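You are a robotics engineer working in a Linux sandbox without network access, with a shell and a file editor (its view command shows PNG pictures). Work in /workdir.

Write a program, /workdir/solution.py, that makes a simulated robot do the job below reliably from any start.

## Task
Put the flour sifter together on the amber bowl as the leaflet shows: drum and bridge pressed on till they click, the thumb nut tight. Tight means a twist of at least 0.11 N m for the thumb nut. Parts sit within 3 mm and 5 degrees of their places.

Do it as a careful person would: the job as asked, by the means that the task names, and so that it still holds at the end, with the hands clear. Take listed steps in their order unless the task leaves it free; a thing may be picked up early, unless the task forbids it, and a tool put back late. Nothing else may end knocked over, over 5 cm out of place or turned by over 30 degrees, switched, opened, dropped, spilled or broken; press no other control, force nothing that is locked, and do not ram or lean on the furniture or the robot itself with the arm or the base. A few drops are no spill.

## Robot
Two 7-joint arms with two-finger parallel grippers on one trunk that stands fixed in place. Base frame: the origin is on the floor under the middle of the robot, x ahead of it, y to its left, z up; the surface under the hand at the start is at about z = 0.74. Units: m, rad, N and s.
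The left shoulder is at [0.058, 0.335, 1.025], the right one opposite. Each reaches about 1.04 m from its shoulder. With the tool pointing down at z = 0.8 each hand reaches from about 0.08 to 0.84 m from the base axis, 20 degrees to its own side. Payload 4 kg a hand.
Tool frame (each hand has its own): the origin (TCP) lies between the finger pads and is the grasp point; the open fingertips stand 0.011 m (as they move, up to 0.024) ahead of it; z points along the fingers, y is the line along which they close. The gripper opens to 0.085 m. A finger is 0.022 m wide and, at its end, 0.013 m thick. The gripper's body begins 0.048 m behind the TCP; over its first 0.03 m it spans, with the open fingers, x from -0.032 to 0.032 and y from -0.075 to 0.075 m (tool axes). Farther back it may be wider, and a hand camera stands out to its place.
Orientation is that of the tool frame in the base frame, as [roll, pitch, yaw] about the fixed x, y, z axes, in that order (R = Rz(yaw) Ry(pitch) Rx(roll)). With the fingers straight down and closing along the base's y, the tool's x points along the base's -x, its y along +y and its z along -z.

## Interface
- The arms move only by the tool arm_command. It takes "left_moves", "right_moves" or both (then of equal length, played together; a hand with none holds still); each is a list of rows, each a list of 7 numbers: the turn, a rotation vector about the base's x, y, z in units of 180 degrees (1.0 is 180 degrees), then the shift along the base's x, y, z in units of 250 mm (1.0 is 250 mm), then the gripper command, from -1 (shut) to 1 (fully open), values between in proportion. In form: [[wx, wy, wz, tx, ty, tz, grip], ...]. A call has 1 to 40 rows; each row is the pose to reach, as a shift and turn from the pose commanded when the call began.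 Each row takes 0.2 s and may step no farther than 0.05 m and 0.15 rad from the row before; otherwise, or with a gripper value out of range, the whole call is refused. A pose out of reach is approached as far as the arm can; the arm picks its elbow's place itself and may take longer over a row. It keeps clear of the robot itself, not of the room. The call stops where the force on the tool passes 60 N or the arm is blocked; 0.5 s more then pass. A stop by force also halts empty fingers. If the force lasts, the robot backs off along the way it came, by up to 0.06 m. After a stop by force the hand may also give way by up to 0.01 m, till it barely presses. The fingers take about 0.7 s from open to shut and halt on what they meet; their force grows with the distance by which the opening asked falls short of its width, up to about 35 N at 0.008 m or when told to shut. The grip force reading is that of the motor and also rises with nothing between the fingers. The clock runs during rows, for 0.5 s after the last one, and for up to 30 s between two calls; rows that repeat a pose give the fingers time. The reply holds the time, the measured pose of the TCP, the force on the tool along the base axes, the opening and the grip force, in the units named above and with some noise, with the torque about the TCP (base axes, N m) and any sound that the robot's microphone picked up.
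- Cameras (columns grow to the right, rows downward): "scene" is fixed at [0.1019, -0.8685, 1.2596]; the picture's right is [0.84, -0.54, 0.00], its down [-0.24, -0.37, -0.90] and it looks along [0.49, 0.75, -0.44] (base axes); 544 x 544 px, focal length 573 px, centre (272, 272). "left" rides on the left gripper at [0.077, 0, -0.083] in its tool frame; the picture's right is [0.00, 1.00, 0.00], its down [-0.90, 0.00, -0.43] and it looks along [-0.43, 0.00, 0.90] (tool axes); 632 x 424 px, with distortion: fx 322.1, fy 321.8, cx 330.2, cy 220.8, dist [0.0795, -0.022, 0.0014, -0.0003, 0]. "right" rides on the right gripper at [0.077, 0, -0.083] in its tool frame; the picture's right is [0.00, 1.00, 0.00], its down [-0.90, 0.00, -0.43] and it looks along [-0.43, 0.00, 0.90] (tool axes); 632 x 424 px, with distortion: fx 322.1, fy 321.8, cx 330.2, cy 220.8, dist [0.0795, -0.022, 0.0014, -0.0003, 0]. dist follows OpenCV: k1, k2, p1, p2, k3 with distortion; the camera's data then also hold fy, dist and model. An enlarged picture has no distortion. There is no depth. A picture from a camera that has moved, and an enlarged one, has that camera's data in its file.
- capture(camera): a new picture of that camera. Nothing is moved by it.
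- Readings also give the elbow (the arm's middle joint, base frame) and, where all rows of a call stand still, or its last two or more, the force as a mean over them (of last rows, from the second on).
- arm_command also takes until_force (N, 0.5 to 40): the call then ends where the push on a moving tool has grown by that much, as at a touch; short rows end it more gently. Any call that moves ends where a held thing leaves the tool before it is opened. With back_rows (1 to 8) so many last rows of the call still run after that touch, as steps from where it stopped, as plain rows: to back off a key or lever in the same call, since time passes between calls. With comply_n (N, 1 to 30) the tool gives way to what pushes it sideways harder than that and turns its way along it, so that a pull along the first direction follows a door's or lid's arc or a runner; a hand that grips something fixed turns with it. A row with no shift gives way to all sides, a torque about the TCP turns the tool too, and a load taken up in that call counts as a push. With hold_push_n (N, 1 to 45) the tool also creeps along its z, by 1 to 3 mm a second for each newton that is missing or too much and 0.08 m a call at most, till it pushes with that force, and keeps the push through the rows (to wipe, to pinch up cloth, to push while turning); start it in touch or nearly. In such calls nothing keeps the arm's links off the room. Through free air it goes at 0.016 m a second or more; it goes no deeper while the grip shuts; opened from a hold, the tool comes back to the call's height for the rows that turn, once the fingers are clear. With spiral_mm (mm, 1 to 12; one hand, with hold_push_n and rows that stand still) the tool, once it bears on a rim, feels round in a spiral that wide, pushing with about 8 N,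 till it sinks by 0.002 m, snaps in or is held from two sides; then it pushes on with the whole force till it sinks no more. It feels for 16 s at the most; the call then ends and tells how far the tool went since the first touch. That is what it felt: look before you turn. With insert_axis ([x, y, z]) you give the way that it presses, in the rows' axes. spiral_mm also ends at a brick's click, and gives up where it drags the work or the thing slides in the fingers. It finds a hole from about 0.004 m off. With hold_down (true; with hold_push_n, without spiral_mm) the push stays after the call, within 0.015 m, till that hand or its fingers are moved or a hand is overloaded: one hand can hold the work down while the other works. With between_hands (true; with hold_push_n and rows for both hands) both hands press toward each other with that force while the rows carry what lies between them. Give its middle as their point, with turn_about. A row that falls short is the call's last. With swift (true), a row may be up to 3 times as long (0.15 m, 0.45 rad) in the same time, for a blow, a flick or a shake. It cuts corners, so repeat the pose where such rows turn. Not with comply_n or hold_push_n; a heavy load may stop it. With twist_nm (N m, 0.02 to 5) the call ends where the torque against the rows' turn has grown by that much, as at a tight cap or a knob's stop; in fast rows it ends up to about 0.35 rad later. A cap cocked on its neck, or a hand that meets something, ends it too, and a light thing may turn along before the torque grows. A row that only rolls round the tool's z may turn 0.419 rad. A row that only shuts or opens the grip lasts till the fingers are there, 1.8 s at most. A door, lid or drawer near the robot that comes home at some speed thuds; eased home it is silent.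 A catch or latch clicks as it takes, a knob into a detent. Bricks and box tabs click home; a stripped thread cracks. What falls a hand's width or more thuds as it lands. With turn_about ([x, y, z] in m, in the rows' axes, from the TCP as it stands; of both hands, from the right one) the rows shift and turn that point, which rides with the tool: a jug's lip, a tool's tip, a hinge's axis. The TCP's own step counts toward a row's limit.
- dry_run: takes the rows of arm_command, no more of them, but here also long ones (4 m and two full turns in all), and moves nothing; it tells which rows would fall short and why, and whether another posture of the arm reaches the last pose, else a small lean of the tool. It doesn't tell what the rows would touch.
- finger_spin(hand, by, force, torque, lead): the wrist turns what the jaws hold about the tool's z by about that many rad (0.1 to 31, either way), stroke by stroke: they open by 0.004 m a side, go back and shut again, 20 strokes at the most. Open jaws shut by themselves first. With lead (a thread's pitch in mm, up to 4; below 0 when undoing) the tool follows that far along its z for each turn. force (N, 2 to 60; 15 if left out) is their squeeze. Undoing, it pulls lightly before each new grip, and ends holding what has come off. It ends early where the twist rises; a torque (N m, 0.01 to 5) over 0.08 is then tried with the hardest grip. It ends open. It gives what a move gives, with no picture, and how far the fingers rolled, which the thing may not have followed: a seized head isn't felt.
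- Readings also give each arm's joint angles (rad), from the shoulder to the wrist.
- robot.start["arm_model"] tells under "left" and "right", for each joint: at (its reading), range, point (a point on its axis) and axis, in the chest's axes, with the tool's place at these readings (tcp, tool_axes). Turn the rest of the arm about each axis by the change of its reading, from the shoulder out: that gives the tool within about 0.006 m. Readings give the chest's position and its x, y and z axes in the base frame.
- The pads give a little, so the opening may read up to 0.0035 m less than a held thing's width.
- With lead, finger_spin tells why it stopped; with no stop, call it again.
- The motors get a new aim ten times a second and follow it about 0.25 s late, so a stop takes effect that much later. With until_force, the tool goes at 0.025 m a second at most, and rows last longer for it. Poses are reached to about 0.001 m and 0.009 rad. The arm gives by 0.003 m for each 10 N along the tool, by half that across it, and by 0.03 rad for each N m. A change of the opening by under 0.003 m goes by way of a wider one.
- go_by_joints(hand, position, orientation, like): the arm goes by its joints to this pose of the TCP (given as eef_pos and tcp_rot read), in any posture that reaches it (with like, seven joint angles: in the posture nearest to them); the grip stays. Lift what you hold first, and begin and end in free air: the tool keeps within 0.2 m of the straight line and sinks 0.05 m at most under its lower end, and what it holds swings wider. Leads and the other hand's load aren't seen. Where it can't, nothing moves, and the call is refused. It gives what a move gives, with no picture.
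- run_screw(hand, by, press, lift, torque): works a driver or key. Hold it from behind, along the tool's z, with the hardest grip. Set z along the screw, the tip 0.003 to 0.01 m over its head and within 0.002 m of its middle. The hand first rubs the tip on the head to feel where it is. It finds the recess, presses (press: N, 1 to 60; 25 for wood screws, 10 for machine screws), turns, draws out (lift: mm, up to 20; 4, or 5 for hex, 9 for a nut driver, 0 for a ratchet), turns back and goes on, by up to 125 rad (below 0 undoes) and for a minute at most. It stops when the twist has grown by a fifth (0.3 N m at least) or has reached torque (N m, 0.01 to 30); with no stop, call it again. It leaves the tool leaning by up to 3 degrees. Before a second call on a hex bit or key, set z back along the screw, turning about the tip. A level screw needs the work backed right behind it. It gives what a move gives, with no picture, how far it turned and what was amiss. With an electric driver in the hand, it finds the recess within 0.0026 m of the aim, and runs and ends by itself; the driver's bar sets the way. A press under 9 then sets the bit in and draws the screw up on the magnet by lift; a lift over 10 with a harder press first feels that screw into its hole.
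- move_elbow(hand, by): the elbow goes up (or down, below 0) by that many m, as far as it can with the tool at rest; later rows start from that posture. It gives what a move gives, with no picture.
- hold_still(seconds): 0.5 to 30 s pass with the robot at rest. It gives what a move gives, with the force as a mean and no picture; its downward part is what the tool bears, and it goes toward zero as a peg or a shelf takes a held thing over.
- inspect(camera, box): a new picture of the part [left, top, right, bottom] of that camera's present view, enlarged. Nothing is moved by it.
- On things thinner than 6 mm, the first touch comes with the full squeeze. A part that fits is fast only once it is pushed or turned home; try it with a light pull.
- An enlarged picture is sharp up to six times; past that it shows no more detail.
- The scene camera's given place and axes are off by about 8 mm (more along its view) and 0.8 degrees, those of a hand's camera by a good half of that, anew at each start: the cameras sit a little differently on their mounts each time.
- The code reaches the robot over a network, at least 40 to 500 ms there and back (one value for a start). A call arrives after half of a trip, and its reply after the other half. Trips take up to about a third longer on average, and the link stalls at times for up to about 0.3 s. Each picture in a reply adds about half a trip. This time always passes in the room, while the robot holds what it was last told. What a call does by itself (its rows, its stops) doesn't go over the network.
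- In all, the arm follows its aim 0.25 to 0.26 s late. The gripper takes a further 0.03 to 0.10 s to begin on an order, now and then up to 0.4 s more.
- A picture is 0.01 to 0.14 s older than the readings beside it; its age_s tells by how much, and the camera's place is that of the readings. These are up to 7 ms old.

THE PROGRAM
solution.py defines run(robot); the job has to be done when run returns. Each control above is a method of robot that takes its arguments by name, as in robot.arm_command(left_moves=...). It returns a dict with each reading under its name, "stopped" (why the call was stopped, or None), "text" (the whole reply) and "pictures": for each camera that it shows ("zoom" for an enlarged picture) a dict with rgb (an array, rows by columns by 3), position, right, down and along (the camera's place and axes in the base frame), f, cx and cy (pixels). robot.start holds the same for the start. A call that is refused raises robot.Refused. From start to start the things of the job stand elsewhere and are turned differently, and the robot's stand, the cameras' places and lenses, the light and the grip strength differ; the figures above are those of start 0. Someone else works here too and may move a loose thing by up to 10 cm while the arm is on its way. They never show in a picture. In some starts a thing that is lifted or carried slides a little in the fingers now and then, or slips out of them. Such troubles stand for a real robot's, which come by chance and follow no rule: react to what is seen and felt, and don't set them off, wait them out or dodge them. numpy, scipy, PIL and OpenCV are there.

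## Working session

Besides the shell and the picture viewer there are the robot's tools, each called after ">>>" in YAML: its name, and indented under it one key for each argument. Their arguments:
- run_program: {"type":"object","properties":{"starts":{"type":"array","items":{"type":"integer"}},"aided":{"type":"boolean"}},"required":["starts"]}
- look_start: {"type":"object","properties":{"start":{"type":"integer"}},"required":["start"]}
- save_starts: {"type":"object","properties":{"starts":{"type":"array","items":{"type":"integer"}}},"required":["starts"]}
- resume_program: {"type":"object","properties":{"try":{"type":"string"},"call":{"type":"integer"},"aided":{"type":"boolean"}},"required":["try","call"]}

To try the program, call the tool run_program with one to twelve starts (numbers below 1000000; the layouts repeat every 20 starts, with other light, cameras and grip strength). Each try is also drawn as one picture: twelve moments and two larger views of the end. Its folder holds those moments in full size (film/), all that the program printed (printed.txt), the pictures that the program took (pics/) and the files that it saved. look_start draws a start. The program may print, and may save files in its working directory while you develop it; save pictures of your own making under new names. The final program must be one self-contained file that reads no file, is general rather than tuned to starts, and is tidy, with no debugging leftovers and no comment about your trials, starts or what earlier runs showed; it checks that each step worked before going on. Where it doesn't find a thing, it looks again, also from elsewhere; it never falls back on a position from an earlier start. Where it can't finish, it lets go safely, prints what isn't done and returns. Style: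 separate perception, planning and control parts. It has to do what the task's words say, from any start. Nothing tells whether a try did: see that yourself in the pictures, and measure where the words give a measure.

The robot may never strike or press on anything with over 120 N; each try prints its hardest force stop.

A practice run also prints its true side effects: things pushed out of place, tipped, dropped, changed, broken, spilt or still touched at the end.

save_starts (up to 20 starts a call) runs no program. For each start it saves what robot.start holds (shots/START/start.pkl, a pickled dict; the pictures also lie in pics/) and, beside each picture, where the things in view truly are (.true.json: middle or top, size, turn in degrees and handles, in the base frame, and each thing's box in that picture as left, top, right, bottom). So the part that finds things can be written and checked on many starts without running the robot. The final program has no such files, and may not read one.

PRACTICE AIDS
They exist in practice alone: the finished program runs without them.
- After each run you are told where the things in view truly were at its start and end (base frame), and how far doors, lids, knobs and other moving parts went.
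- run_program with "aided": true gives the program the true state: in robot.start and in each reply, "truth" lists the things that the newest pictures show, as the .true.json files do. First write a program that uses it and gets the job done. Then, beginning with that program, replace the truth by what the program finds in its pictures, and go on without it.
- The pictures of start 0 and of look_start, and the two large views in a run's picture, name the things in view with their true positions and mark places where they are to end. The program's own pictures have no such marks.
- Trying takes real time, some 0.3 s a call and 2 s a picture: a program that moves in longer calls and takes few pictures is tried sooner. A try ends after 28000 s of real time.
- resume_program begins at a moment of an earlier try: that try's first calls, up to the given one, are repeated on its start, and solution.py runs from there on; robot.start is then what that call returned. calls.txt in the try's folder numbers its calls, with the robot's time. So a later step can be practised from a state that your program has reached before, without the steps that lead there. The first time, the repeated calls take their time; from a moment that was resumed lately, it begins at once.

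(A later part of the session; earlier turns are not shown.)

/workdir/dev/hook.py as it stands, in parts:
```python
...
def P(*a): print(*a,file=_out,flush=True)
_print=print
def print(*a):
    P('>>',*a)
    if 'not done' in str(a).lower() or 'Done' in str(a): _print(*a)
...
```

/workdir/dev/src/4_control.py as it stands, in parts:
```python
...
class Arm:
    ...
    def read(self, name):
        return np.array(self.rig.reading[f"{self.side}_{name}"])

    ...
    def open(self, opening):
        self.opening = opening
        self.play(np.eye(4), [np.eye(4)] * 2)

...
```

```bash
cd /workdir/dev; ls -la . src; cat build.sh; cat src/0_head.py src/1_geometry.py
```

```text
.:
total 54872
drwxr-xr-x 3 agent agent     4096 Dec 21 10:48 .
drwxr-xr-x 8 agent agent     4096 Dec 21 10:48 ..
-rwxr-xr-x 1 agent agent      248 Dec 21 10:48 build.sh
-rw-r--r-- 1 agent agent     3132 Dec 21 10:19 cal1.py
-rw-r--r-- 1 agent agent     2260 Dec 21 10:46 dims.py
-rw-r--r-- 1 agent agent      410 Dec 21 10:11 e1.py
-rw-r--r-- 1 agent agent     1001 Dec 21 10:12 e2.py
-rw-r--r-- 1 agent agent     1006 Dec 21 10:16 e3.py
-rw-r--r-- 1 agent agent     2384 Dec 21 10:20 e4.py
-rw-r--r-- 1 agent agent     1646 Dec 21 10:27 e5.py
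-rw-r--r-- 1 agent agent      952 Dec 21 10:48 e6.py
-rw-r--r-- 1 agent agent 56103042 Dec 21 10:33 geo9.pkl
-rw-r--r-- 1 agent agent      683 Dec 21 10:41 geo9c.pkl
-rw-r--r-- 1 agent agent     2913 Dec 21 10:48 hook.py
-rw-r--r-- 1 agent agent     2797 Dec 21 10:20 lib0.py
-rw-r--r-- 1 agent agent      457 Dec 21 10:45 m9.pkl
-rw-r--r-- 1 agent agent      720 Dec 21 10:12 mont.py
-rw-r--r-- 1 agent agent     4228 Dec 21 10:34 prof.py
drwxr-xr-x 2 agent agent     4096 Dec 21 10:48 src
-rw-r--r-- 1 agent agent     2510 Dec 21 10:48 tl.py

src:
total 52
drwxr-xr-x 2 agent agent  4096 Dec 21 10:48 .
drwxr-xr-x 3 agent agent  4096 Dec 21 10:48 ..
-rw-r--r-- 1 agent agent   565 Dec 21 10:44 0_head.py
-rw-r--r-- 1 agent agent 10325 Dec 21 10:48 1_geometry.py
-rw-r--r-- 1 agent agent 15797 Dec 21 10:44 2_perception.py
-rw-r--r-- 1 agent agent  3442 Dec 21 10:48 3_planning.py
-rw-r--r-- 1 agent agent  4164 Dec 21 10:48 4_control.py
#!/bin/bash
cd /workdir
case "$1" in
 final) cat dev/src/*.py > solution.py;;
 dev) cat dev/src/*.py dev/hook.py > solution.py;;
 *) cat dev/src/*.py dev/$1.py dev/hook.py > solution.py;;
esac
python3 -m py_compile solution.py && wc -l solution.py
"""Assemble the flour sifter on the amber bowl.

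The file has five parts: geometry (shapes of the parts and of the hand), perception (finding
and measuring parts with the hand cameras), planning (choosing hands, grasps and postures),
control (moving one arm) and the job itself (the leaflet's steps, each with its check).
Poses are 4 x 4 matrices in the base frame. Shapes are written in mm and stored in m.
"""
from collections import namedtuple

import cv2
import numpy as np
from scipy.optimize import least_squares
from scipy.spatial.transform import Rotation

# ======================================================================================
# Geometry
# ======================================================================================

MM = 1e-3
DEG = np.pi / 180
TABLE = 0.74
TRAY_FLOOR = 4 * MM
TRAY_RIM = 12 * MM


def shift(x=0.0, y=0.0, z=0.0):
    pose = np.eye(4)
    pose[:3, 3] = x, y, z
    return pose


def turn(x=0.0, y=0.0, z=0.0):
    pose = np.eye(4)
    pose[:3, :3] = Rotation.from_rotvec([x, y, z]).as_matrix()
    return pose


def twist(six):
    return shift(*six[:3]) @ turn(*six[3:])


def inverse(pose):
    return np.linalg.inv(pose)


def carry(pose, points):
    return np.asarray(points) @ pose[:3, :3].T + pose[:3, 3]


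def place_of(pose):
    return pose[:3, 3].copy()


def yaw_of(pose):
    return np.arctan2(pose[1, 0], pose[0, 0])


def tilt_of(pose):
    return np.arccos(np.clip(pose[2, 2], -1, 1))


def upright(place, yaw=0.0):
    return shift(*place) @ turn(z=yaw)


def rotation_between(start, end):
    return Rotation.from_matrix(end[:3, :3] @ start[:3, :3].T).as_rotvec()


def wrap(angle, period=2 * np.pi):
    return (angle + period / 2) % period - period / 2


def apart(first, second):
    """Horizontal distance between two poses."""
    return np.linalg.norm(first[:2, 3] - second[:2, 3])


DOWN = turn(y=np.pi)
CAMERA_TILT = 25.5 * DEG
CAMERA_IN_TOOL = shift(76.9 * MM, 0, -83.3 * MM) @ turn(y=-CAMERA_TILT) @ turn(z=np.pi / 2)


def corner_distance(*excess):
    outside = np.sqrt(sum(np.maximum(e, 0) ** 2 for e in excess))
    return outside + np.minimum(np.maximum.reduce(excess), 0)


class Tube:
    """An upright tube, or a rod if its inner radius is 0."""

    def __init__(self, inner, outer, low, high, x=0):
        self.inner = inner * MM if inner else -1.0
        self.outer, self.low, self.high, self.x = outer * MM, low * MM, high * MM, x * MM

    def distance(self, points):
        radius, z = np.hypot(points[..., 0] - self.x, points[..., 1]), points[..., 2]
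        return corner_distance(np.maximum(radius - self.outer, self.inner - radius),
                               np.maximum(self.low - z, z - self.high))


class Block:
    """A box given by its ranges along x, y and z."""

    def __init__(self, *ranges):
        self.low, self.high = np.sort(ranges).T * MM

    def distance(self, points):
        excess = np.maximum(self.low - points, points - self.high)
        return corner_distance(*np.moveaxis(excess, -1, 0))

    def grid(self, spacing):
        axes = [np.linspace(a, b, int((b - a) / spacing) + 2) for a, b in zip(self.low, self.high)]
        return np.stack(np.meshgrid(*axes), -1).reshape(-1, 3)


def arc(radius, z, start=0, end=360, x=0):
    angles = np.linspace(start, end, max(int(abs(end - start) / 2), 8) + 1) * DEG
    return np.column_stack([x + radius * np.cos(angles), radius * np.sin(angles),
                            np.full(len(angles), z)])


def line(*corners):
    return np.array(corners, float)


def with_turns(curves, count):
    """The curves and their copies, turned evenly about z."""
    return [carry(turn(z=2 * np.pi * k / count), curve) for k in range(count) for curve in curves]


def sample_curves(curves, spacing):
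    """Evenly spaced points on polylines (mm), and the unit tangents there."""
    points, tangents = [], []
    for curve in curves:
        run = np.r_[0, np.cumsum(np.linalg.norm(np.diff(curve, axis=0), axis=1))]
        count = max(int(run[-1] / spacing), 2)
        at = (np.arange(count) + 0.5) * run[-1] / count
        before, after = (np.column_stack([np.interp(at + d, run, c) for c in curve.T])
                         for d in (-0.1, 0.1))
        points.append((before + after) / 2 * MM)
        tangents.append((after - before) / np.linalg.norm(after - before, axis=1)[:, None])
    return np.vstack(points), np.vstack(tangents)


class Shape:
    """What is known of a thing. Its origin is the middle of its foot, z points up.

    solids, cuts: its volume. edges: its sharp edges. rounds: tubes whose flanks show as outlines.
    outline: the edges at about one height by which it is searched for. period: its symmetry
    about z (0 if round).
    """

    def __init__(self, name, colour, period, solids, outline=(), edges=(), rounds=(), cuts=(),
                 spacing=2.0):
        self.name, self.colour, self.period = name, colour, period
        self.solids, self.cuts, self.rounds = solids, cuts, rounds
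        self.outline, self.spacing = outline, spacing
        self.curves = [*outline, *edges]
        self.points, self.tangents = sample_curves(self.curves, spacing)
        self.level = np.median(sample_curves(outline, spacing)[0][:, 2])
        self.radius = np.linalg.norm(self.points[:, :2], axis=1).max()
        self.height = max(np.max(solid.high if isinstance(solid, Tube) else solid.high[2])
                          for solid in solids)

    def distance(self, points):
        gap = np.minimum.reduce([solid.distance(points) for solid in self.solids])
        return np.maximum.reduce([gap, *(-cut.distance(points) for cut in self.cuts)])

    def edges_from(self, eye):
        """Edge points and tangents for an eye at this place in the shape's frame."""
        points, tangents = [self.points], [self.tangents]
        for tube in self.rounds:
            away = eye[:2] - (tube.x, 0)
            if np.linalg.norm(away) < 1.5 * tube.outer:
                continue
            heights = np.arange(tube.low, tube.high, self.spacing * MM)
            for side in (-1, 1):
                angle = np.arctan2(away[1], away[0]) + side * np.arccos(
                    tube.outer / np.linalg.norm(away))
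                foot = tube.x + tube.outer * np.cos(angle), tube.outer * np.sin(angle), 0
                points.append(foot + np.outer(heights, (0, 0, 1)))
                tangents.append(np.tile((0.0, 0.0, 1.0), (len(heights), 1)))
        return np.vstack(points), np.vstack(tangents)


BOWL = Shape(
    "bowl", "amber", 0, [Tube(57, 60, 0, 60)],
    outline=[arc(60, 60)], edges=[arc(57, 60)], rounds=[Tube(0, 60, 3, 58)], spacing=2.5)

COLLAR = Shape(
    "collar", "blue", 0, [Tube(61, 64.7, 10, 26), Tube(50.3, 64, 10, 13), Tube(52, 56, 0, 10)],
    outline=[arc(64.85, 26.9)],
    edges=[arc(50.3, 13.1), arc(52, 0.2), arc(60.9, 25.8), arc(64.8, 10)], spacing=2.5)

MESH = Shape(
    "mesh disc", "grey", 0, [Tube(0, 60, 0, 2.5), Tube(0, 6, 0, 18)],
    outline=[arc(60.2, 2.5), arc(52.6, 2.7)], rounds=[Tube(0, 6, 5, 18)], spacing=2.0)

DRUM = Shape(
    "drum", "blue", 2 * np.pi, [Tube(56.5, 60, 0, 62), Block((-4.2, 4.2), (59, 95), (50, 57)),
                                Block((-4.2, 4.2), (88, 95), (19, 57))],
    cuts=[Block((-70, 70), (-10.5, 10.5), (56, 70))],
    outline=with_turns([arc(60, 62, 10.1, 169.9), arc(56.5, 62, 10.7, 169.3)], 2)
    + [line((x, 62, 54), (x, 84, 54)) for x in (-4.4, 4.4)],
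    edges=with_turns([line((59.1, y, 56), (59.1, y, 62), (55.5, y, 62), (55.5, y, 56))
                      for y in (-10.5, 10.5)] + [arc(60, 56, -10, 10), arc(56.5, 56, -10, 10)], 2)
    + [arc(60, 0), arc(56.5, 0)], rounds=[Tube(0, 60, 3, 55)], spacing=2.5)

PADDLE = Shape(
    "paddle", "white", np.pi / 2,
    [Tube(0, 10.5, 0, 20), Tube(0, 5, 0, 71), Block((-3.5, 3.5), (-3.5, 3.5), (70, 81)),
     Tube(0, 2.8, 80, 91), Block((-52, 52), (-1.4, 1.4), (1, 12.5)),
     Block((-1.4, 1.4), (-52, 52), (1, 12.5))],
    outline=with_turns([line((12, -1.4, 12.5), (52, -1.4, 12.5), (52, 1.4, 12.5),
                             (12, 1.4, 12.5))], 4),
    edges=with_turns([line((12, y, 1), (52, y, 1), (52, y, 12)) for y in (-1.4, 1.4)], 4)
    + [arc(10.4, 20.7), arc(5, 71)],
    rounds=[Tube(0, 10.5, 2, 20), Tube(0, 5, 26, 71), Tube(0, 2.9, 82, 90)], spacing=1.5)

BRIDGE = Shape(
    "bridge", "white", np.pi,
    [Block((-66, 66), (-10, 10), (7.4, 13.7)), Tube(0, 14, 7.4, 21),
     Block((-66, -62), (-10, 10), (0, 8)), Block((62, 66), (-10, 10), (0, 8))],
    cuts=[Tube(0, 5.4, 0, 30)],
    outline=with_turns([line((11, -10, 13.9), (66, -10, 13.9), (66, 10, 13.9), (11, 10, 13.9))], 2),
    edges=with_turns([line((11, y, 7.4), (62, y, 7.4), (62, y, 0), (66, y, 0), (66, y, 13))
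                      for y in (-10, 10)] + [line((66, -10, 0), (66, 10, 0))], 2)
    + [arc(14.05, 21.4), arc(5.55, 22)], rounds=[Tube(0, 14, 8, 21)], spacing=1.5)

CRANK_THROW = 50 * MM
CRANK = Shape(
    "crank", "red", 2 * np.pi,
    [Block((0, 50), (-10, 10), (0, 10)), Tube(0, 10, 0, 10), Tube(0, 9.4, 0, 10, x=50),
     Tube(0, 9, 10, 34, x=50), Tube(0, 5, 30, 37, x=50)],
    cuts=[Block((-3.9, 3.9), (-3.9, 3.9), (-1, 11))],
    outline=[line((0, y, 10), (48, y, 10)) for y in (-10, 10)] + [arc(10, 10, 90, 270)]
    + with_turns([line((3.9, -3.9, 10), (3.9, 3.9, 10))], 4),
    edges=[line((0, y, 0), (48, y, 0)) for y in (-10, 10)] + [arc(10, 0, 90, 270)]
    + [arc(9.8, z, -80, 80, x=50) for z in (0, 10)],
    rounds=[Tube(0, 9, 15, 33, x=50)], spacing=1.0)

NUT = Shape(
    "thumb nut", "black", 0, [Tube(3.3, 12.6, 2, 12), Tube(3.4, 11, 0, 13.7)],
    outline=[arc(12.95, 12), arc(3.4, 13.6)], edges=[arc(11, 14), arc(12.95, 2)],
    rounds=[Tube(0, 13, 3, 12)], spacing=0.7)

TRAY = Shape(
    "tray", "grey", np.pi, [Block((-170, 170), (-140, 140), (0, 12))],
    cuts=[Block((-161, 161), (-131, 131), (4, 20))],
    outline=with_turns([line((170, -122, 10), (170, 122, 10)),
                        line((-152, 140, 10), (152, 140, 10))], 2), spacing=5.0)


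def finger_length(width):
    """How far the fingertips stand ahead of the TCP at this opening."""
    return np.interp(width, [0, 0.03, 0.05, 0.07, 0.085], [0.024, 0.0235, 0.021, 0.0165, 0.011])


def hand_blocks(width):
    """The hand at this opening, in the tool's frame: first the two fingers, then the rest."""
    half, tip = width / 2 / MM, finger_length(width) / MM
    fingers = [Block((-11, 11), (s * half, s * (half + 13)), (tip - 40, tip)) for s in (-1, 1)]
    links = [Block((-18, 18), (s * (half - 1), s * (half + 32)), (tip - 58, tip - 39))
             for s in (-1, 1)]
    return fingers + links + [Block((-20, 20), (-76, 76), (-95, -34)),
                              Block((-58, 40), (-40, 40), (-250, -85)),
                              Block((40, 98), (-22, 22), (-125, -86)),
                              Block((30, 76), (-46, 46), (-166, -134))]
```

```bash
cd /workdir/dev; cat src/2_perception.py
```

```text
# ======================================================================================
# Perception
# ======================================================================================

Fit = namedtuple("Fit", "pose support colour error")
Trace = namedtuple("Trace", "view points pixels normals response")
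PROFILE_STEP = 0.5


def ramp(value, low, high):
    return np.clip((value - low) / (high - low), 0, 1)


def colour_share(colour, rgb, usual):
    """How well each pixel suits a part's colour, from 0 to 1; usual is the scene's brightness."""
    red, green, blue = np.moveaxis(rgb.astype(np.float32) + 8, -1, 0)
    light = (red + green + blue) / 3 / usual
    neutral = ramp(abs(red - blue) / np.maximum(red, blue), 0.42, 0.27)
    if colour == "blue":
        return ramp(1 - np.maximum(red, green) / blue, 0.12, 0.3)
    if colour == "red":
        return ramp(1 - green / red, 0.25, 0.45) * ramp((green - blue) / red, 0.2, 0.1)
    if colour == "amber":
        return ramp(1 - blue / red, 0.3, 0.55) * ramp((green - blue) / red, 0.03, 0.12)
    if colour == "black":
        return neutral * ramp(light, 1.0, 0.65)
    if colour == "white":
        return neutral * ramp(light, 0.5, 0.95)
    return neutral


def gradients(rgb, blur):
    """Colour gradients along the columns and rows, relative to the brightness nearby."""
    image = cv2.GaussianBlur(rgb.astype(np.float32), (0, 0), blur)
    light = 2 * (cv2.GaussianBlur(image.mean(2), (0, 0), 4) + 20)[..., None]
    return [cv2.Sobel(image, -1, dx, 1 - dx, ksize=1) / light for dx in (1, 0)]


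def look_up(image, pixels):
    pixels = pixels.astype(np.float32)
    return cv2.remap(image, pixels[..., 0], pixels[..., 1], cv2.INTER_LINEAR)


def unobstructed(eye, points, distance):
    """Which points are seen from the eye, past a volume given by its distance function."""
    rays = eye - points
    rays /= np.linalg.norm(rays, axis=1)[:, None]
    steps = np.r_[np.arange(0.7, 12, 1.2), np.arange(12, 130, 2.2)] * MM
    probes = (points[:, None] + steps[:, None] * rays[:, None]).astype(np.float32)
    return distance(probes).min(1) > -0.2 * MM


class View:
    """A picture of a hand camera; mount is how that camera sits off its stated place."""

    def __init__(self, picture, mount, width):
        self.rgb, self.mount = picture["rgb"], mount
        axes = np.column_stack([picture["right"], picture["down"], picture["along"]])
        self.stated = shift(*picture["position"]) @ turn(*Rotation.from_matrix(axes).as_rotvec())
        self.tool = self.stated @ inverse(CAMERA_IN_TOOL)
        self.focal = np.array([picture["f"], picture.get("fy", picture["f"])])
        self.centre = np.array([picture["cx"], picture["cy"]]) - 0.5
        self.lens = picture.get("dist")
        self.hand = hand_blocks(width)[:5]
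        self.usual = np.percentile(self.rgb.mean(2), 60) + 8
        self.slopes = gradients(self.rgb, 0.9)
        self.faint = max(0.012, 2.5 * np.median(np.linalg.norm(self.slopes[0], axis=2)))

    @property
    def camera(self):
        return self.stated @ self.mount

    def project(self, points, mount=None):
        seen = carry(inverse(self.camera if mount is None else self.stated @ mount), points)
        flat = seen[..., :2] / np.maximum(seen[..., 2:], 0.01)
        if self.lens is not None:
            k1, k2, p1, p2 = self.lens[:4]
            x, y = flat[..., 0], flat[..., 1]
            square = np.minimum(x * x + y * y, 2.0)
            flat = flat * (1 + k1 * square + k2 * square ** 2)[..., None] + np.stack(
                [2 * p1 * x * y + p2 * (square + 2 * x * x),
                 2 * p2 * x * y + p1 * (square + 2 * y * y)], -1)
        return flat * self.focal + self.centre

    def free_pixels(self):
        """A mask of the picture without its border and without the hand itself."""
        mask = np.zeros(self.rgb.shape[:2], np.uint8)
        mask[3:-3, 3:-3] = 1
        for block in self.hand:
            corners = self.project(carry(self.tool, block.grid(1.0)))
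            hull = cv2.convexHull(np.clip(corners, -5000, 5000).astype(np.int32))
            cv2.fillConvexPoly(mask, hull, 0)
        return cv2.erode(mask, np.ones((5, 5), np.uint8))

    def sees(self, points, things):
        """Which points lie in the picture, hidden neither by the hand nor by (shape, pose)s."""
        eye, pixels = place_of(self.camera), self.project(points)
        seen = np.all((pixels > 3) & (pixels < np.array(self.rgb.shape[1::-1]) - 4), axis=1)
        volumes = [(shape.distance, pose) for shape, pose in things]
        volumes.append((lambda p: np.minimum.reduce([b.distance(p) for b in self.hand]) - MM,
                        self.tool))
        for distance, pose in volumes:
            if seen.any():
                back = inverse(pose)
                seen[seen] = unobstructed(carry(back, eye), carry(back, points[seen]), distance)
        return seen

    def pixels_per_metre(self, point):
        return self.focal[0] / carry(inverse(self.camera), point)[2]


def trace_edges(view, shape, pose, reach, others=()):
    """Edge strength along the normal of each visible edge point, up to reach pixels each way."""
    points, tangents = shape.edges_from(carry(inverse(pose), place_of(view.camera)))
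    points, tangents = carry(pose, points), tangents @ pose[:3, :3].T
    pixels = view.project(points)
    along = view.project(points + 0.1 * MM * tangents) - pixels
    length = np.linalg.norm(along, axis=1)
    keep = length > 0.03 * MM * view.pixels_per_metre(place_of(pose))
    keep[keep] = view.sees(points[keep], [(shape, pose), *others])
    if keep.sum() < 8:
        return None
    points, pixels, along = points[keep], pixels[keep], along[keep] / length[keep, None]
    normals = along[:, ::-1] * (1, -1)
    offsets = np.arange(-reach, reach + 0.1, PROFILE_STEP)
    probes = pixels[:, None] + offsets[:, None] * normals[:, None]
    du, dv = (sum(look_up(slope, probes + d * along[:, None]) for d in (-1.5, 0, 1.5)) / 3
              for slope in view.slopes)
    across, lengthwise = (np.linalg.norm(du * d[:, None, :1] + dv * d[:, None, 1:], axis=2)
                          for d in (normals, along))
    return Trace(view, points, pixels, normals, np.maximum(across - lengthwise, 0) / view.faint)


def nearest_peaks(response):
    """For every place on each profile: where its nearest edge lies (px), and how clear it is."""
    before, here, after = response[:, :-2], response[:, 1:-1], response[:, 2:]
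    around = cv2.dilate(response.astype(np.float32), np.ones((1, 9), np.uint8))[:, 1:-1]
    peak = (here > before) & (here >= after) & (here > 0.6) & (here > 0.4 * around)
    index = np.arange(here.shape[1])
    exact = index + 0.5 * (before - after) / np.minimum(before - 2 * here + after, -1e-9)
    left = np.maximum.accumulate(np.where(peak, index, -9999), axis=1)
    right = np.minimum.accumulate(np.where(peak, index, 9999)[:, ::-1], axis=1)[:, ::-1]
    pick = np.clip(np.where(index - left <= right - index, left, right), 0, index[-1])
    clarity = np.where(peak, here / (here + 1.5), 0)
    return ((np.take_along_axis(exact, pick, 1) - index[-1] / 2) * PROFILE_STEP,
            np.take_along_axis(clarity, pick, 1))


def best_step(traces, pivot, spread, pull, tries):
    """The twist about pivot that lays the traced points best on edges, and its uncertainty.

    spread is the twist's likely size; pull is the twist that leads back to the first guess.
    """
    rows, pitch = [], []
    for trace in traces:
        local = carry(inverse(pivot), trace.points)
        moved = [trace.view.project(carry(pivot @ twist(d), local)) for d in np.eye(6) * 1e-4]
        rows.append(np.column_stack([((m - trace.pixels) * trace.normals).sum(1) for m in moved]))
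    rates = np.vstack(rows) * 1e4 * spread
    where, clarity = nearest_peaks(np.vstack([trace.response for trace in traces]))
    each, middle = np.arange(len(rates)), (where.shape[1] - 1) / 2
    home = pull / np.maximum(spread, 1e-9)

    def misses(steps, width):
        offsets = steps @ rates.T
        at = np.clip(np.rint(offsets / PROFILE_STEP + middle), 0, 2 * middle).astype(int)
        miss = where[each, at] - offsets
        return miss, clarity[each, at] * np.exp(-0.5 * (miss / width) ** 2)

    def merit(steps, width):
        return misses(steps, width)[1].mean(1) - 0.002 * ((steps - home) ** 2).sum(1)

    steps, widths = np.zeros((1, 6)), [1.5, 1.0, 0.8, 0.8]
    if tries:
        wide = np.clip(np.median(np.linalg.norm(rates, axis=1)) / 5, 1.5, 6)
        steps = np.vstack([steps, np.random.default_rng(0).normal(size=(tries, 6)) * (spread > 0)])
        steps = steps[np.r_[0, np.argsort(-merit(steps, wide))[:40]]]
        widths = [*np.geomspace(wide, 0.9, 8), 0.8, 0.8]
    for width in widths:
        miss, weight = misses(steps, width)
        weighted = weight[..., None] * rates
        stiffness = weighted.transpose(0, 2, 1) @ rates + 2 * np.eye(6)
        drive = np.einsum("snk,sn->sk", weighted, miss) + 2 * (home - steps)
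        steps = steps + np.linalg.solve(stiffness, drive[..., None])[..., 0]
    best = np.argmax(merit(steps, 0.9))
    support = np.mean(misses(steps[best:best + 1], 1.0)[1] > 0.2)
    return steps[best] * spread, support, np.sqrt(np.diag(inverse(stiffness[best] / 2))) * spread


def colour_match(shape, pose, views):
    """How far the pixels just inside a shape's edges have its colour."""
    inner = (shape.points[::3, None] + 1.2 * MM * np.vstack([np.eye(3), -np.eye(3)])).reshape(-1, 3)
    inner = inner[shape.distance(inner) < -0.3 * MM]
    points = carry(pose, np.vstack([inner, shape.points[::10]]))
    shares = []
    for view in views:
        pixels = view.project(points[view.sees(points, [])])
        if len(pixels):
            shares.append(colour_share(shape.colour, look_up(view.rgb, pixels[None]), view.usual))
    return np.hstack(shares).mean() if shares else 0.0


def fit_shape(shape, guess, views, spread, pivot=None, others=()):
    """The pose near guess at which a shape's edges lie best on those in the views.

    spread: how far it may be off, in mm along and degrees about the axes of pivot.
    """
    pivot = guess if pivot is None else pivot
    spread = np.array(spread) * np.repeat([MM, DEG], 3)
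    spread[5] *= bool(shape.period) or pivot is not guess
    slack = 2.2 * (spread[:3].max() + spread[3:].max() * shape.radius)
    scale = max(view.pixels_per_metre(place_of(guess)) for view in views)
    total, pose = np.zeros(6), guess
    for share, tries in ((1, 1500), (0.4, 300), (0, 0)):
        reach = int(np.clip(share * slack * scale, 5, 90))
        traces = [trace for view in views
                  if (trace := trace_edges(view, shape, pose, reach, others))]
        if not traces:
            return Fit(guess, 0.0, 0.0, spread)
        step, support, error = best_step(traces, pivot, spread, -total, tries)
        total += step
        pose = pivot @ twist(total) @ inverse(pivot) @ guess
    return Fit(pose, support, colour_match(shape, pose, views), error)


def plan_fields(views, colour, corner, cells, cell, height):
    """Edge directions (as doubled angles) and colour on a level plane, averaged over the views."""
    xs, ys = (corner[k] + cell * np.arange(cells[k]) for k in (0, 1))
    plane = np.stack([*np.meshgrid(xs, ys), np.full((cells[1], cells[0]), height)], -1)
    total, count = np.zeros((cells[1], cells[0], 3), np.float32), 0
    for view in views:
        pixels = view.project(plane)
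        free = look_up(view.free_pixels(), pixels)
        shrink = cell * view.focal[0] / max(view.camera[2, 3] - height, 0.1)
        image = look_up(cv2.GaussianBlur(view.rgb, (0, 0), max(0.3, 0.35 * shrink)), pixels)
        du, dv = gradients(image, 0.6)
        field = np.stack([(du * du - dv * dv).sum(2), 2 * (du * dv).sum(2)], -1)
        field /= np.linalg.norm(field, axis=2, keepdims=True) + 0.05 ** 2
        free = cv2.erode(free, np.ones((5, 5), np.uint8))
        total += np.dstack([field, colour_share(colour, image, view.usual)]) * free[..., None]
        count = count + free
    return total / np.maximum(count, 1)[..., None].astype(np.float32)


def search_shape(shape, views, middle, half_size, cell, floor=TABLE + 2 * MM, count=4):
    """The likeliest upright poses of a shape in a rectangle, best first, as (score, pose)."""
    half = int(shape.radius / cell) + 3
    corner = np.asarray(middle[:2]) - half_size - half * cell
    cells = (2 * (np.asarray(half_size) * np.ones(2) / cell + half)).astype(int) + 1
    fields = plan_fields(views, shape.colour, corner, cells, cell, floor + shape.level)
    fields = cv2.split(cv2.GaussianBlur(fields, (0, 0), 0.7))
    points, tangents = sample_curves(shape.outline, min(cell / MM / 2, 1.0))
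    nearby = (points[:, None] + 1.2 * MM * np.vstack([np.eye(3), -np.eye(3)])).reshape(-1, 3)
    body = nearby[shape.distance(nearby - (0, 0, MM)) < 0]

    def response(field, at, weights, yaw):
        kernel = np.zeros((2 * half + 1, 2 * half + 1), np.float32)
        column, row = np.rint(carry(turn(z=yaw), at)[:, :2] / cell).astype(int).T + half
        np.add.at(kernel, (row, column), weights / len(at))
        return cv2.filter2D(field, -1, kernel, borderType=cv2.BORDER_CONSTANT)

    best, best_yaw = np.full(cells[::-1], -1.0), np.zeros(cells[::-1])
    for yaw in np.arange(0, shape.period + 1e-6, np.clip(1.5 * cell / shape.radius, 0.03, 0.1)):
        doubled = 2 * (np.arctan2(tangents[:, 0], -tangents[:, 1]) + yaw)
        score = (response(fields[0], points, np.cos(doubled), yaw)
                 + response(fields[1], points, np.sin(doubled), yaw))
        score *= 0.15 + 0.85 * response(fields[2], body, 1.0, yaw)
        best_yaw[score > best] = yaw
        best = np.maximum(best, score)
    best, found = best[half:-half, half:-half], []
    for _ in range(count):
        row, column = np.unravel_index(np.argmax(best), best.shape)
        place = corner + (np.array([column, row]) + half) * cell
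        found.append((best[row, column], upright((*place, floor), best_yaw[row + half, column + half])))
        cv2.circle(best, (int(column), int(row)), int(0.6 * shape.radius / cell), -1.0, -1)
    return found


def calibrate(shape, poses, views):
    """A camera's mount, from views of one upright part and the poses fitted in each by itself.

    Also gives the part's pose and the largest typical miss in any view, in pixels.
    """
    mount, pose = views[0].mount, upright(np.median([place_of(p) for p in poses], 0), yaw_of(poses[0]))
    for _ in range(2):
        matches = []
        for view, seen in zip(views, poses):
            trace = trace_edges(view, shape, seen, 4)
            where, clarity = (part[:, part.shape[1] // 2] for part in nearest_peaks(trace.response))
            good = (clarity > 0.3) & (abs(where) < 2)
            matches.append((view, carry(inverse(seen), trace.points[good]), trace.normals[good],
                            trace.pixels[good] + where[good, None] * trace.normals[good],
                            yaw_of(seen)))

        def misses(x):
            return [((view.project(carry(upright(x[6:], yaw), points), twist(x[:6])) - pixels)
                     * normals).sum(1) for view, points, normals, pixels, yaw in matches]

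        start = np.r_[place_of(mount), rotation_between(np.eye(4), mount), place_of(pose)]
        x = least_squares(lambda x: np.concatenate(misses(x)), start, loss="soft_l1",
                          f_scale=0.4, x_scale=MM).x
        mount, pose = twist(x[:6]), upright(x[6:], yaw_of(pose))
        for view in views:
            view.mount = mount
        poses = [pose] * len(views)
        worst = max(np.median(abs(miss)) for miss in misses(x))
        if worst > 1.5:
            break
    return mount, pose, worst
```

```bash
cd /workdir/dev; cat src/3_planning.py src/4_control.py; echo ------; cat hook.py; echo -----; cat e6.py; echo -----; cat tl.py
```

```text
# ======================================================================================
# Planning
# ======================================================================================

WRIST_LIMIT = 2.95


def heading(tool):
    """The tool's turn about the vertical, from pointing down with its camera toward the robot."""
    level = tool @ DOWN
    return np.arctan2(level[1, 0] - level[0, 1], level[0, 0] + level[1, 1])


class Wrist(namedtuple("Wrist", "angle tool shoulder")):
    """The last joint's angle at a tool pose, for foreseeing its angle at other poses."""

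    def bearing(self, tool):
        return np.arctan2(*(tool[:2, 3] - self.shoulder[:2])[::-1])

    def toward(self, tool):
        """The turn about the vertical that leads to this pose, and the wrist there."""
        swing = self.bearing(tool) - self.bearing(self.tool)
        turns = wrap(heading(tool) - heading(self.tool)) + np.array([0, 2, -2]) * np.pi
        strain = np.maximum(abs(self.angle + turns - swing) - WRIST_LIMIT, 0)
        best = turns[np.argmin(12 * strain + abs(turns))]
        return best, Wrist(self.angle + best - swing, tool, self.shoulder)

    def effort(self, *tools):
        """A cost for visiting these poses in turn: long turns, and angles near the limit."""
        wrist, cost = self, 0.0
        for tool in tools:
            angle, wrist = wrist.toward(tool)
            cost += 0.2 * abs(angle) + 3 * max(abs(wrist.angle) - 2.4, 0)
        return cost


def smooth_path(wrist, start, waypoints, step):
    """Poses from start through the waypoints, close enough together to be one row each."""
    poses = [start]
    for end in waypoints:
        start = poses[-1]
        angle, wrist = wrist.toward(end)
        lean = rotation_between(start, turn(z=-angle) @ end)
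        offset = place_of(end) - place_of(start)
        rows = max(np.linalg.norm(offset) / step, (abs(angle) + np.linalg.norm(lean)) / 0.145)
        speeds = np.r_[0.5, np.ones(max(int(np.ceil(rows)) - 1, 0)), 0.5]
        for share in np.cumsum(speeds) / speeds.sum():
            pose = turn(z=share * angle) @ turn(*(share * lean)) @ start
            pose[:3, 3] = place_of(start) + share * offset
            poses.append(pose)
    return poses


def look_pose(target, distance, yaw=0.0, pitch=0.0, roll=0.0):
    """A tool pose that shows the target just ahead of the fingers, at this distance."""
    tool = turn(z=yaw) @ turn(y=pitch) @ turn(x=roll) @ DOWN
    spot = carry(CAMERA_IN_TOOL @ turn(x=0.12), (0, 0, distance))
    return shift(*(np.asarray(target) - carry(tool, spot))) @ tool


def zoom_box(picture, camera, points):
    """The part of a camera's picture that holds these points."""
    seen = carry(inverse(camera), points)
    pixels = seen[:, :2] / np.maximum(seen[:, 2:], 0.03) * picture["f"] + (picture["cx"], picture["cy"])
    size = np.array(picture["rgb"].shape[1::-1])
    low, high = np.clip([pixels.min(0), pixels.max(0)], 0, size)
    half = np.clip(((high - low + 12) / size).max(), 0.2, 1) * size / 2
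    middle = np.clip((low + high) / 2, half, size - half)
    return [int(round(v)) for v in (*(middle - half), *(middle + half))]


def frame_points(shape, pose, margin):
    """Points that enclose a shape with a margin."""
    around = margin * np.vstack([np.eye(3), -np.eye(3)])
    points = shape.edges_from(np.array([1.0, 0, 1]))[0]
    return carry(pose, (points[::3, None] + around).reshape(-1, 3))


# ======================================================================================
# Control
# ======================================================================================

FULL_OPENING = 0.085


class Setback(Exception):
    """A step did not go as planned, and may be tried again."""


class Rig:
    """The robot, with its latest readings and what its microphone has heard."""

    def __init__(self, robot):
        self.robot, self.reading, self.clicks = robot, robot.start, 0

    def call(self, control, **arguments):
        reply = getattr(self.robot, control)(**arguments)
        if "time_s" in reply:
            self.reading = reply
        self.clicks += "click" in reply["text"]
        return reply


class Arm:
    """Motion, gripper and camera of one arm."""

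    def __init__(self, rig, side):
        self.rig, self.side = rig, side
        self.sign = 1 if side == "left" else -1
        chest = np.array(rig.reading["chest position"])
        self.shoulder = chest + rig.reading["arm_model"][side]["point"][1]
        self.mount, self.opening = np.eye(4), FULL_OPENING

    def read(self, name):
        return np.array(self.rig.reading[f"{self.side}_{name}"])

    @property
    def pose(self):
        turned = Rotation.from_euler("xyz", self.read("tcp_rot")).as_rotvec()
        return shift(*self.read("eef_pos")) @ turn(*turned)

    @property
    def width(self):
        return float(self.read("gripper_width"))

    @property
    def wrist(self):
        return Wrist(self.read("joint angles")[6], self.pose, self.shoulder)

    def play(self, start, poses, **options):
        """Run through poses given as if the arm stood at start; tells why it stopped, if it did."""
        grip = 2 * self.opening / FULL_OPENING - 1
        rows = [[*(rotation_between(start, pose) / np.pi).tolist(),
                 *((place_of(pose) - place_of(start)) / 0.25).tolist(), grip] for pose in poses]
        return self.rig.call("arm_command", **{f"{self.side}_moves": rows}, **options)["stopped"]

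    def move(self, *waypoints, step=0.04, start=None):
        """Go through waypoints in free air, turning the way that the wrist allows."""
        poses = smooth_path(self.wrist, self.pose if start is None else start, waypoints, step)
        while len(poses) > 1:
            turned = np.cumsum([np.linalg.norm(rotation_between(a, b))
                                for a, b in zip(poses, poses[1:])])
            count = min(int(np.sum(turned < 3.0)), 40)
            stopped = self.play(poses[0], poses[1:count + 1])
            if stopped:
                raise Setback(f"the {self.side} arm was stopped on its way: {stopped}")
            poses = poses[count:]

    def slide(self, offset, step, **options):
        """Shift in a straight line by steps of this length; tells why it stopped, if it did."""
        count = int(np.clip(np.ceil(np.linalg.norm(offset) / step), 1, 40))
        poses = [shift(*(np.asarray(offset) * k / count)) for k in range(1, count + 1)]
        return self.play(np.eye(4), poses, **options)

    def rise(self, height, step=0.01):
        return self.slide((0, 0, height), step)

    def lower(self, depth, force, step=MM):
        """Go down until something pushes back with this force; tells whether it did."""
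        return bool(self.slide((0, 0, -depth), step, until_force=force))

    def open(self, opening):
        self.opening = opening
        self.play(np.eye(4), [np.eye(4)] * 2)

    def shut(self):
        self.open(0.0)

    def force(self):
        self.rig.call("hold_still", seconds=1.0)
        return self.read("ft_force")

    def picture(self, points=None):
        """A view of the hand camera: all of it, or enlarged round these points."""
        if points is None:
            picture = self.rig.call("capture", camera=self.side)["pictures"][self.side]
        else:
            whole = self.rig.robot.start["pictures"][self.side]
            box = zoom_box(whole, self.pose @ CAMERA_IN_TOOL @ self.mount, points)
            picture = self.rig.call("inspect", camera=self.side, box=box)["pictures"]["zoom"]
        return View(picture, self.mount, self.width)


------

# ---- development hook ----
import pickle as _pk, time as _tm, re as _re
np.set_printoptions(precision=2, suppress=True, linewidth=220)
_out=open('out.txt','w'); _log=[]; _truth={}; _state={'n':0,'pic':0,'t':0}
def P(*a): print(*a,file=_out,flush=True)
_print=print
def print(*a):
    P('>>',*a)
    if 'not done' in str(a).lower() or 'Done' in str(a): _print(*a)
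def six(a,b): return np.r_[(place_of(b)-place_of(a))/MM,rotation_between(a,b)/DEG]
def true_pose(t):
    n=t['name'].split()[-1]; c=np.array(t['centre'],float); c[2]-=t['size'][2]/2; y=t['yaw']*DEG
    if t['tilt']==0: c[2]=t['foot_top_z'][0]
    if n=='tray': y+=np.pi/2
    return upright(c,y)@{'drum':shift(0,-.0185,0),'crank':shift(-.0247,0,0)}.get(n,np.eye(4))
_call=Rig.call
def _logged(self,control,**a):
    r=_call(self,control,**a); _state['n']+=1
    for t in r.get('truth') or []: _truth[t['name'].replace('sifter ','').replace('amber ','')]=t
    if 'time_s' in r:
        h='left' if 'left_moves' in a or a.get('hand')=='left' else 'right' if 'right_moves' in a or a.get('hand')=='right' else _state.get('h','left'); _state['h']=h
        extra=[l for l in r['text'].split('\n') if not _re.match(r'(time_s|left_|right_|chest|(left|right) joints allow|truth)',l)]
        o={k:v for k,v in a.items() if not k.endswith('_moves')}
        rows=a.get(h+'_moves')
        P(f"  c{_state['n']} t{r['time_s']:.0f} {control[:6]} {h[0]} {len(rows) if rows else ''} {o or ''} p{(np.array(r[h+'_eef_pos'])*1e3).round(1)} f{r[h+'_ft_force']} w{r[h+'_gripper_width']*1e3:.1f} q7 {r[h+'_joint angles'][6]:.2f}",'| '+' / '.join(extra)[:330] if extra else '')
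    return r
Rig.call=_logged
_pic=Arm.picture
def _picture(self,*a,**k):
    v=_pic(self,*a,**k); _state['pic']+=1; v.id=_state['pic']; v.side=self.side; v.width=self.width; v.call=_state['n']
    v.truth=dict(_truth); _views.append(v)
    return v
_views=[]
Arm.picture=_picture
_fit=fit_shape
def fit_shape(shape,guess,views,spread,pivot=None,others=(),**k):
    f=_fit(shape,guess,views,spread,pivot,others,**k)
    _log.append(dict(shape=shape.name,guess=guess,views=[v.id for v in views],spread=spread,pivot=pivot,others=[(s.name,p) for s,p in others],fit=tuple(f),k=k))
    P(f"    fit#{len(_log)-1} {shape.name} v{[v.id for v in views]} at{(place_of(f.pose)*1e3).round(1)} yaw{yaw_of(f.pose)/DEG:.1f} tilt{tilt_of(f.pose)/DEG:.1f} d{six(guess,f.pose).round(1)} sup{f.support:.2f} col{f.colour:.2f} err{(f.error/np.repeat([MM,DEG],3)).round(1)}")
    return f
_run=run
def run(robot):
    for t in robot.start.get('truth') or []: _truth[t['name'].replace('sifter ','').replace('amber ','')]=t
    try: _run(robot)
    finally:
        V={v.id:dict(png=cv2.imencode('.png',v.rgb)[1].tobytes(),stated=v.stated,mount=v.mount,focal=v.focal,centre=v.centre,lens=v.lens,width=v.width,side=v.side,call=v.call,truth=v.truth) for v in _views}
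        _pk.dump((V,_log),open('log.pkl','wb'))
-----
def run(robot):
    rig=Rig(robot); arms={s:Arm(rig,s) for s in('left','right')}
    def park(a): a.move(shift(0.33,0.52*a.sign,1.04)@DOWN)
    park(arms['right'])
    for s,n,S in (('left','collar',COLLAR),('right','drum',DRUM)):
        a=arms[s]
        for x,y in ((0.33,0.45),(0.58,0.45),(0.58,0.13),(0.33,0.13)):
            a.move(shift(x,y*a.sign,1.05)@DOWN); a.picture()
        p=true_pose(_truth[n]); c=carry(p,[0,0,S.level*0.7]); away=-np.sign(a.wrist.angle)
        V=[];F=[]
        for yaw,pitch,roll,d in ((0,.3,0,.25),(20,.1,.4,.23),(60,-.1,0,.23),(110,.2,-.4,.24),(170,.3,0,.23),(140,-.1,.2,.25)):
            a.move(look_pose(c,d,away*yaw*DEG,pitch,roll)); v=a.picture(frame_points(S,p,.01)); V.append(v)
            F.append(fit_shape(S,p,[v],(6,6,6,.5,.5,2)).pose)
        a.mount,q,w=calibrate(S,F,V); P('CAL',s,six(np.eye(4),a.mount),six(p,q),w)
        for v in _views:
            if v.side==s: v.mount=a.mount
        park(a)
-----
import sys, pickle, time, glob, os
import numpy as np
np.set_printoptions(precision=2, suppress=True, linewidth=220)
exec(''.join(open(f).read() for f in sorted(glob.glob('/workdir/dev/src/[0-3]_*.py'))))
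SH={'bowl':BOWL,'collar':COLLAR,'disc':MESH,'drum':DRUM,'paddle':PADDLE,'bridge':BRIDGE,'crank':CRANK,'nut':NUT,'tray':TRAY}
def true_pose(t):
    n=t['name'].split()[-1]; c=np.array(t['centre'],float); c[2]-=t['size'][2]/2; y=t['yaw']*DEG
    if t['tilt']==0: c[2]=t['foot_top_z'][0]
    if n=='tray': y+=np.pi/2
    return upright(c,y)@{'drum':shift(0,-.0185,0),'crank':shift(-.0247,0,0)}.get(n,np.eye(4))
def draw(view,shape,pose,others=(),im=None,col=(0,255,0)):
    im=view.rgb.copy() if im is None else im
    t=trace_edges(view,shape,pose,4,others)
    if t:
        w,c=nearest_peaks(t.response); k=w.shape[1]//2
        for p,a,b in zip(t.pixels,w[:,k],c[:,k]):
            cv2.circle(im,(int(p[0]*16),int(p[1]*16)),12,col if b*np.exp(-.5*a*a)>.2 else (255,0,255),-1,cv2.LINE_AA,4)
    return im
def sheet(ims,out,cols=4,w=480):
    ims=[cv2.resize(i,(w,int(w*421/632)),interpolation=cv2.INTER_AREA) for i in ims]
    while len(ims)%cols: ims.append(ims[0]*0)
    cv2.imwrite(out,np.vstack([np.hstack(ims[i:i+cols]) for i in range(0,len(ims),cols)])[...,::-1])
def six(a,b):
    return np.r_[(place_of(b)-place_of(a))/MM,rotation_between(a,b)/DEG]
NAMES={s.name:s for s in SH.values()}
def load(d):
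    V,L=pickle.load(open(d+'/log.pkl','rb'))
    class Lazy(dict):
        def __missing__(self,i):
            r=V[i]; c=r['stated']
            pic=dict(rgb=cv2.imdecode(np.frombuffer(r['png'],np.uint8),1),position=c[:3,3],right=c[:3,0],down=c[:3,1],along=c[:3,2],f=r['focal'][0],fy=r['focal'][1],cx=r['centre'][0]+.5,cy=r['centre'][1]+.5,dist=r['lens'])
            v=View(pic,r['mount'],r['width']); v.truth=r['truth']; v.side=r['side']; v.id=i; self[i]=v; return v
    z=Lazy(); z.raw=V
    return z,L
def show(d,ids,out='/workdir/pics/m.png',cols=3,w=632):
    V,L=load(d); ims=[]
    for i in ids:
        if isinstance(i,str): im=V[int(i[1:])].rgb.copy(); cv2.putText(im,i,(4,14),0,.5,(255,255,0)); ims.append(im); continue
        l=L[i]
        for k in l['views']:
            S=NAMES.get(l['shape']) or [s for s in globals().values() if isinstance(s,Shape) and s.name==l['shape']][0]
            im=draw(V[k],S,l['fit'][0],[(NAMES[n],p) for n,p in l['others'] if n in NAMES]); cv2.putText(im,f"#{i} {l['shape']} v{k}",(4,14),0,.5,(255,255,0)); ims.append(im)
    sheet(ims,out,cols,w)
```

```bash
cd /workdir/dev; python3 - <<'E'
s=open('hook.py').read()
s=s.replace("def P(*a): print(*a,file=_out,flush=True)\n_print=print\n","_print=print\ndef P(*a): _print(*a,file=_out,flush=True)\n")
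open('hook.py','w').write(s)
E
./build.sh e6; ls /workdir/runs | tail -5
```

```text
830 solution.py
008_start30
008_start32
008_start36
008_start37
008_start39
```

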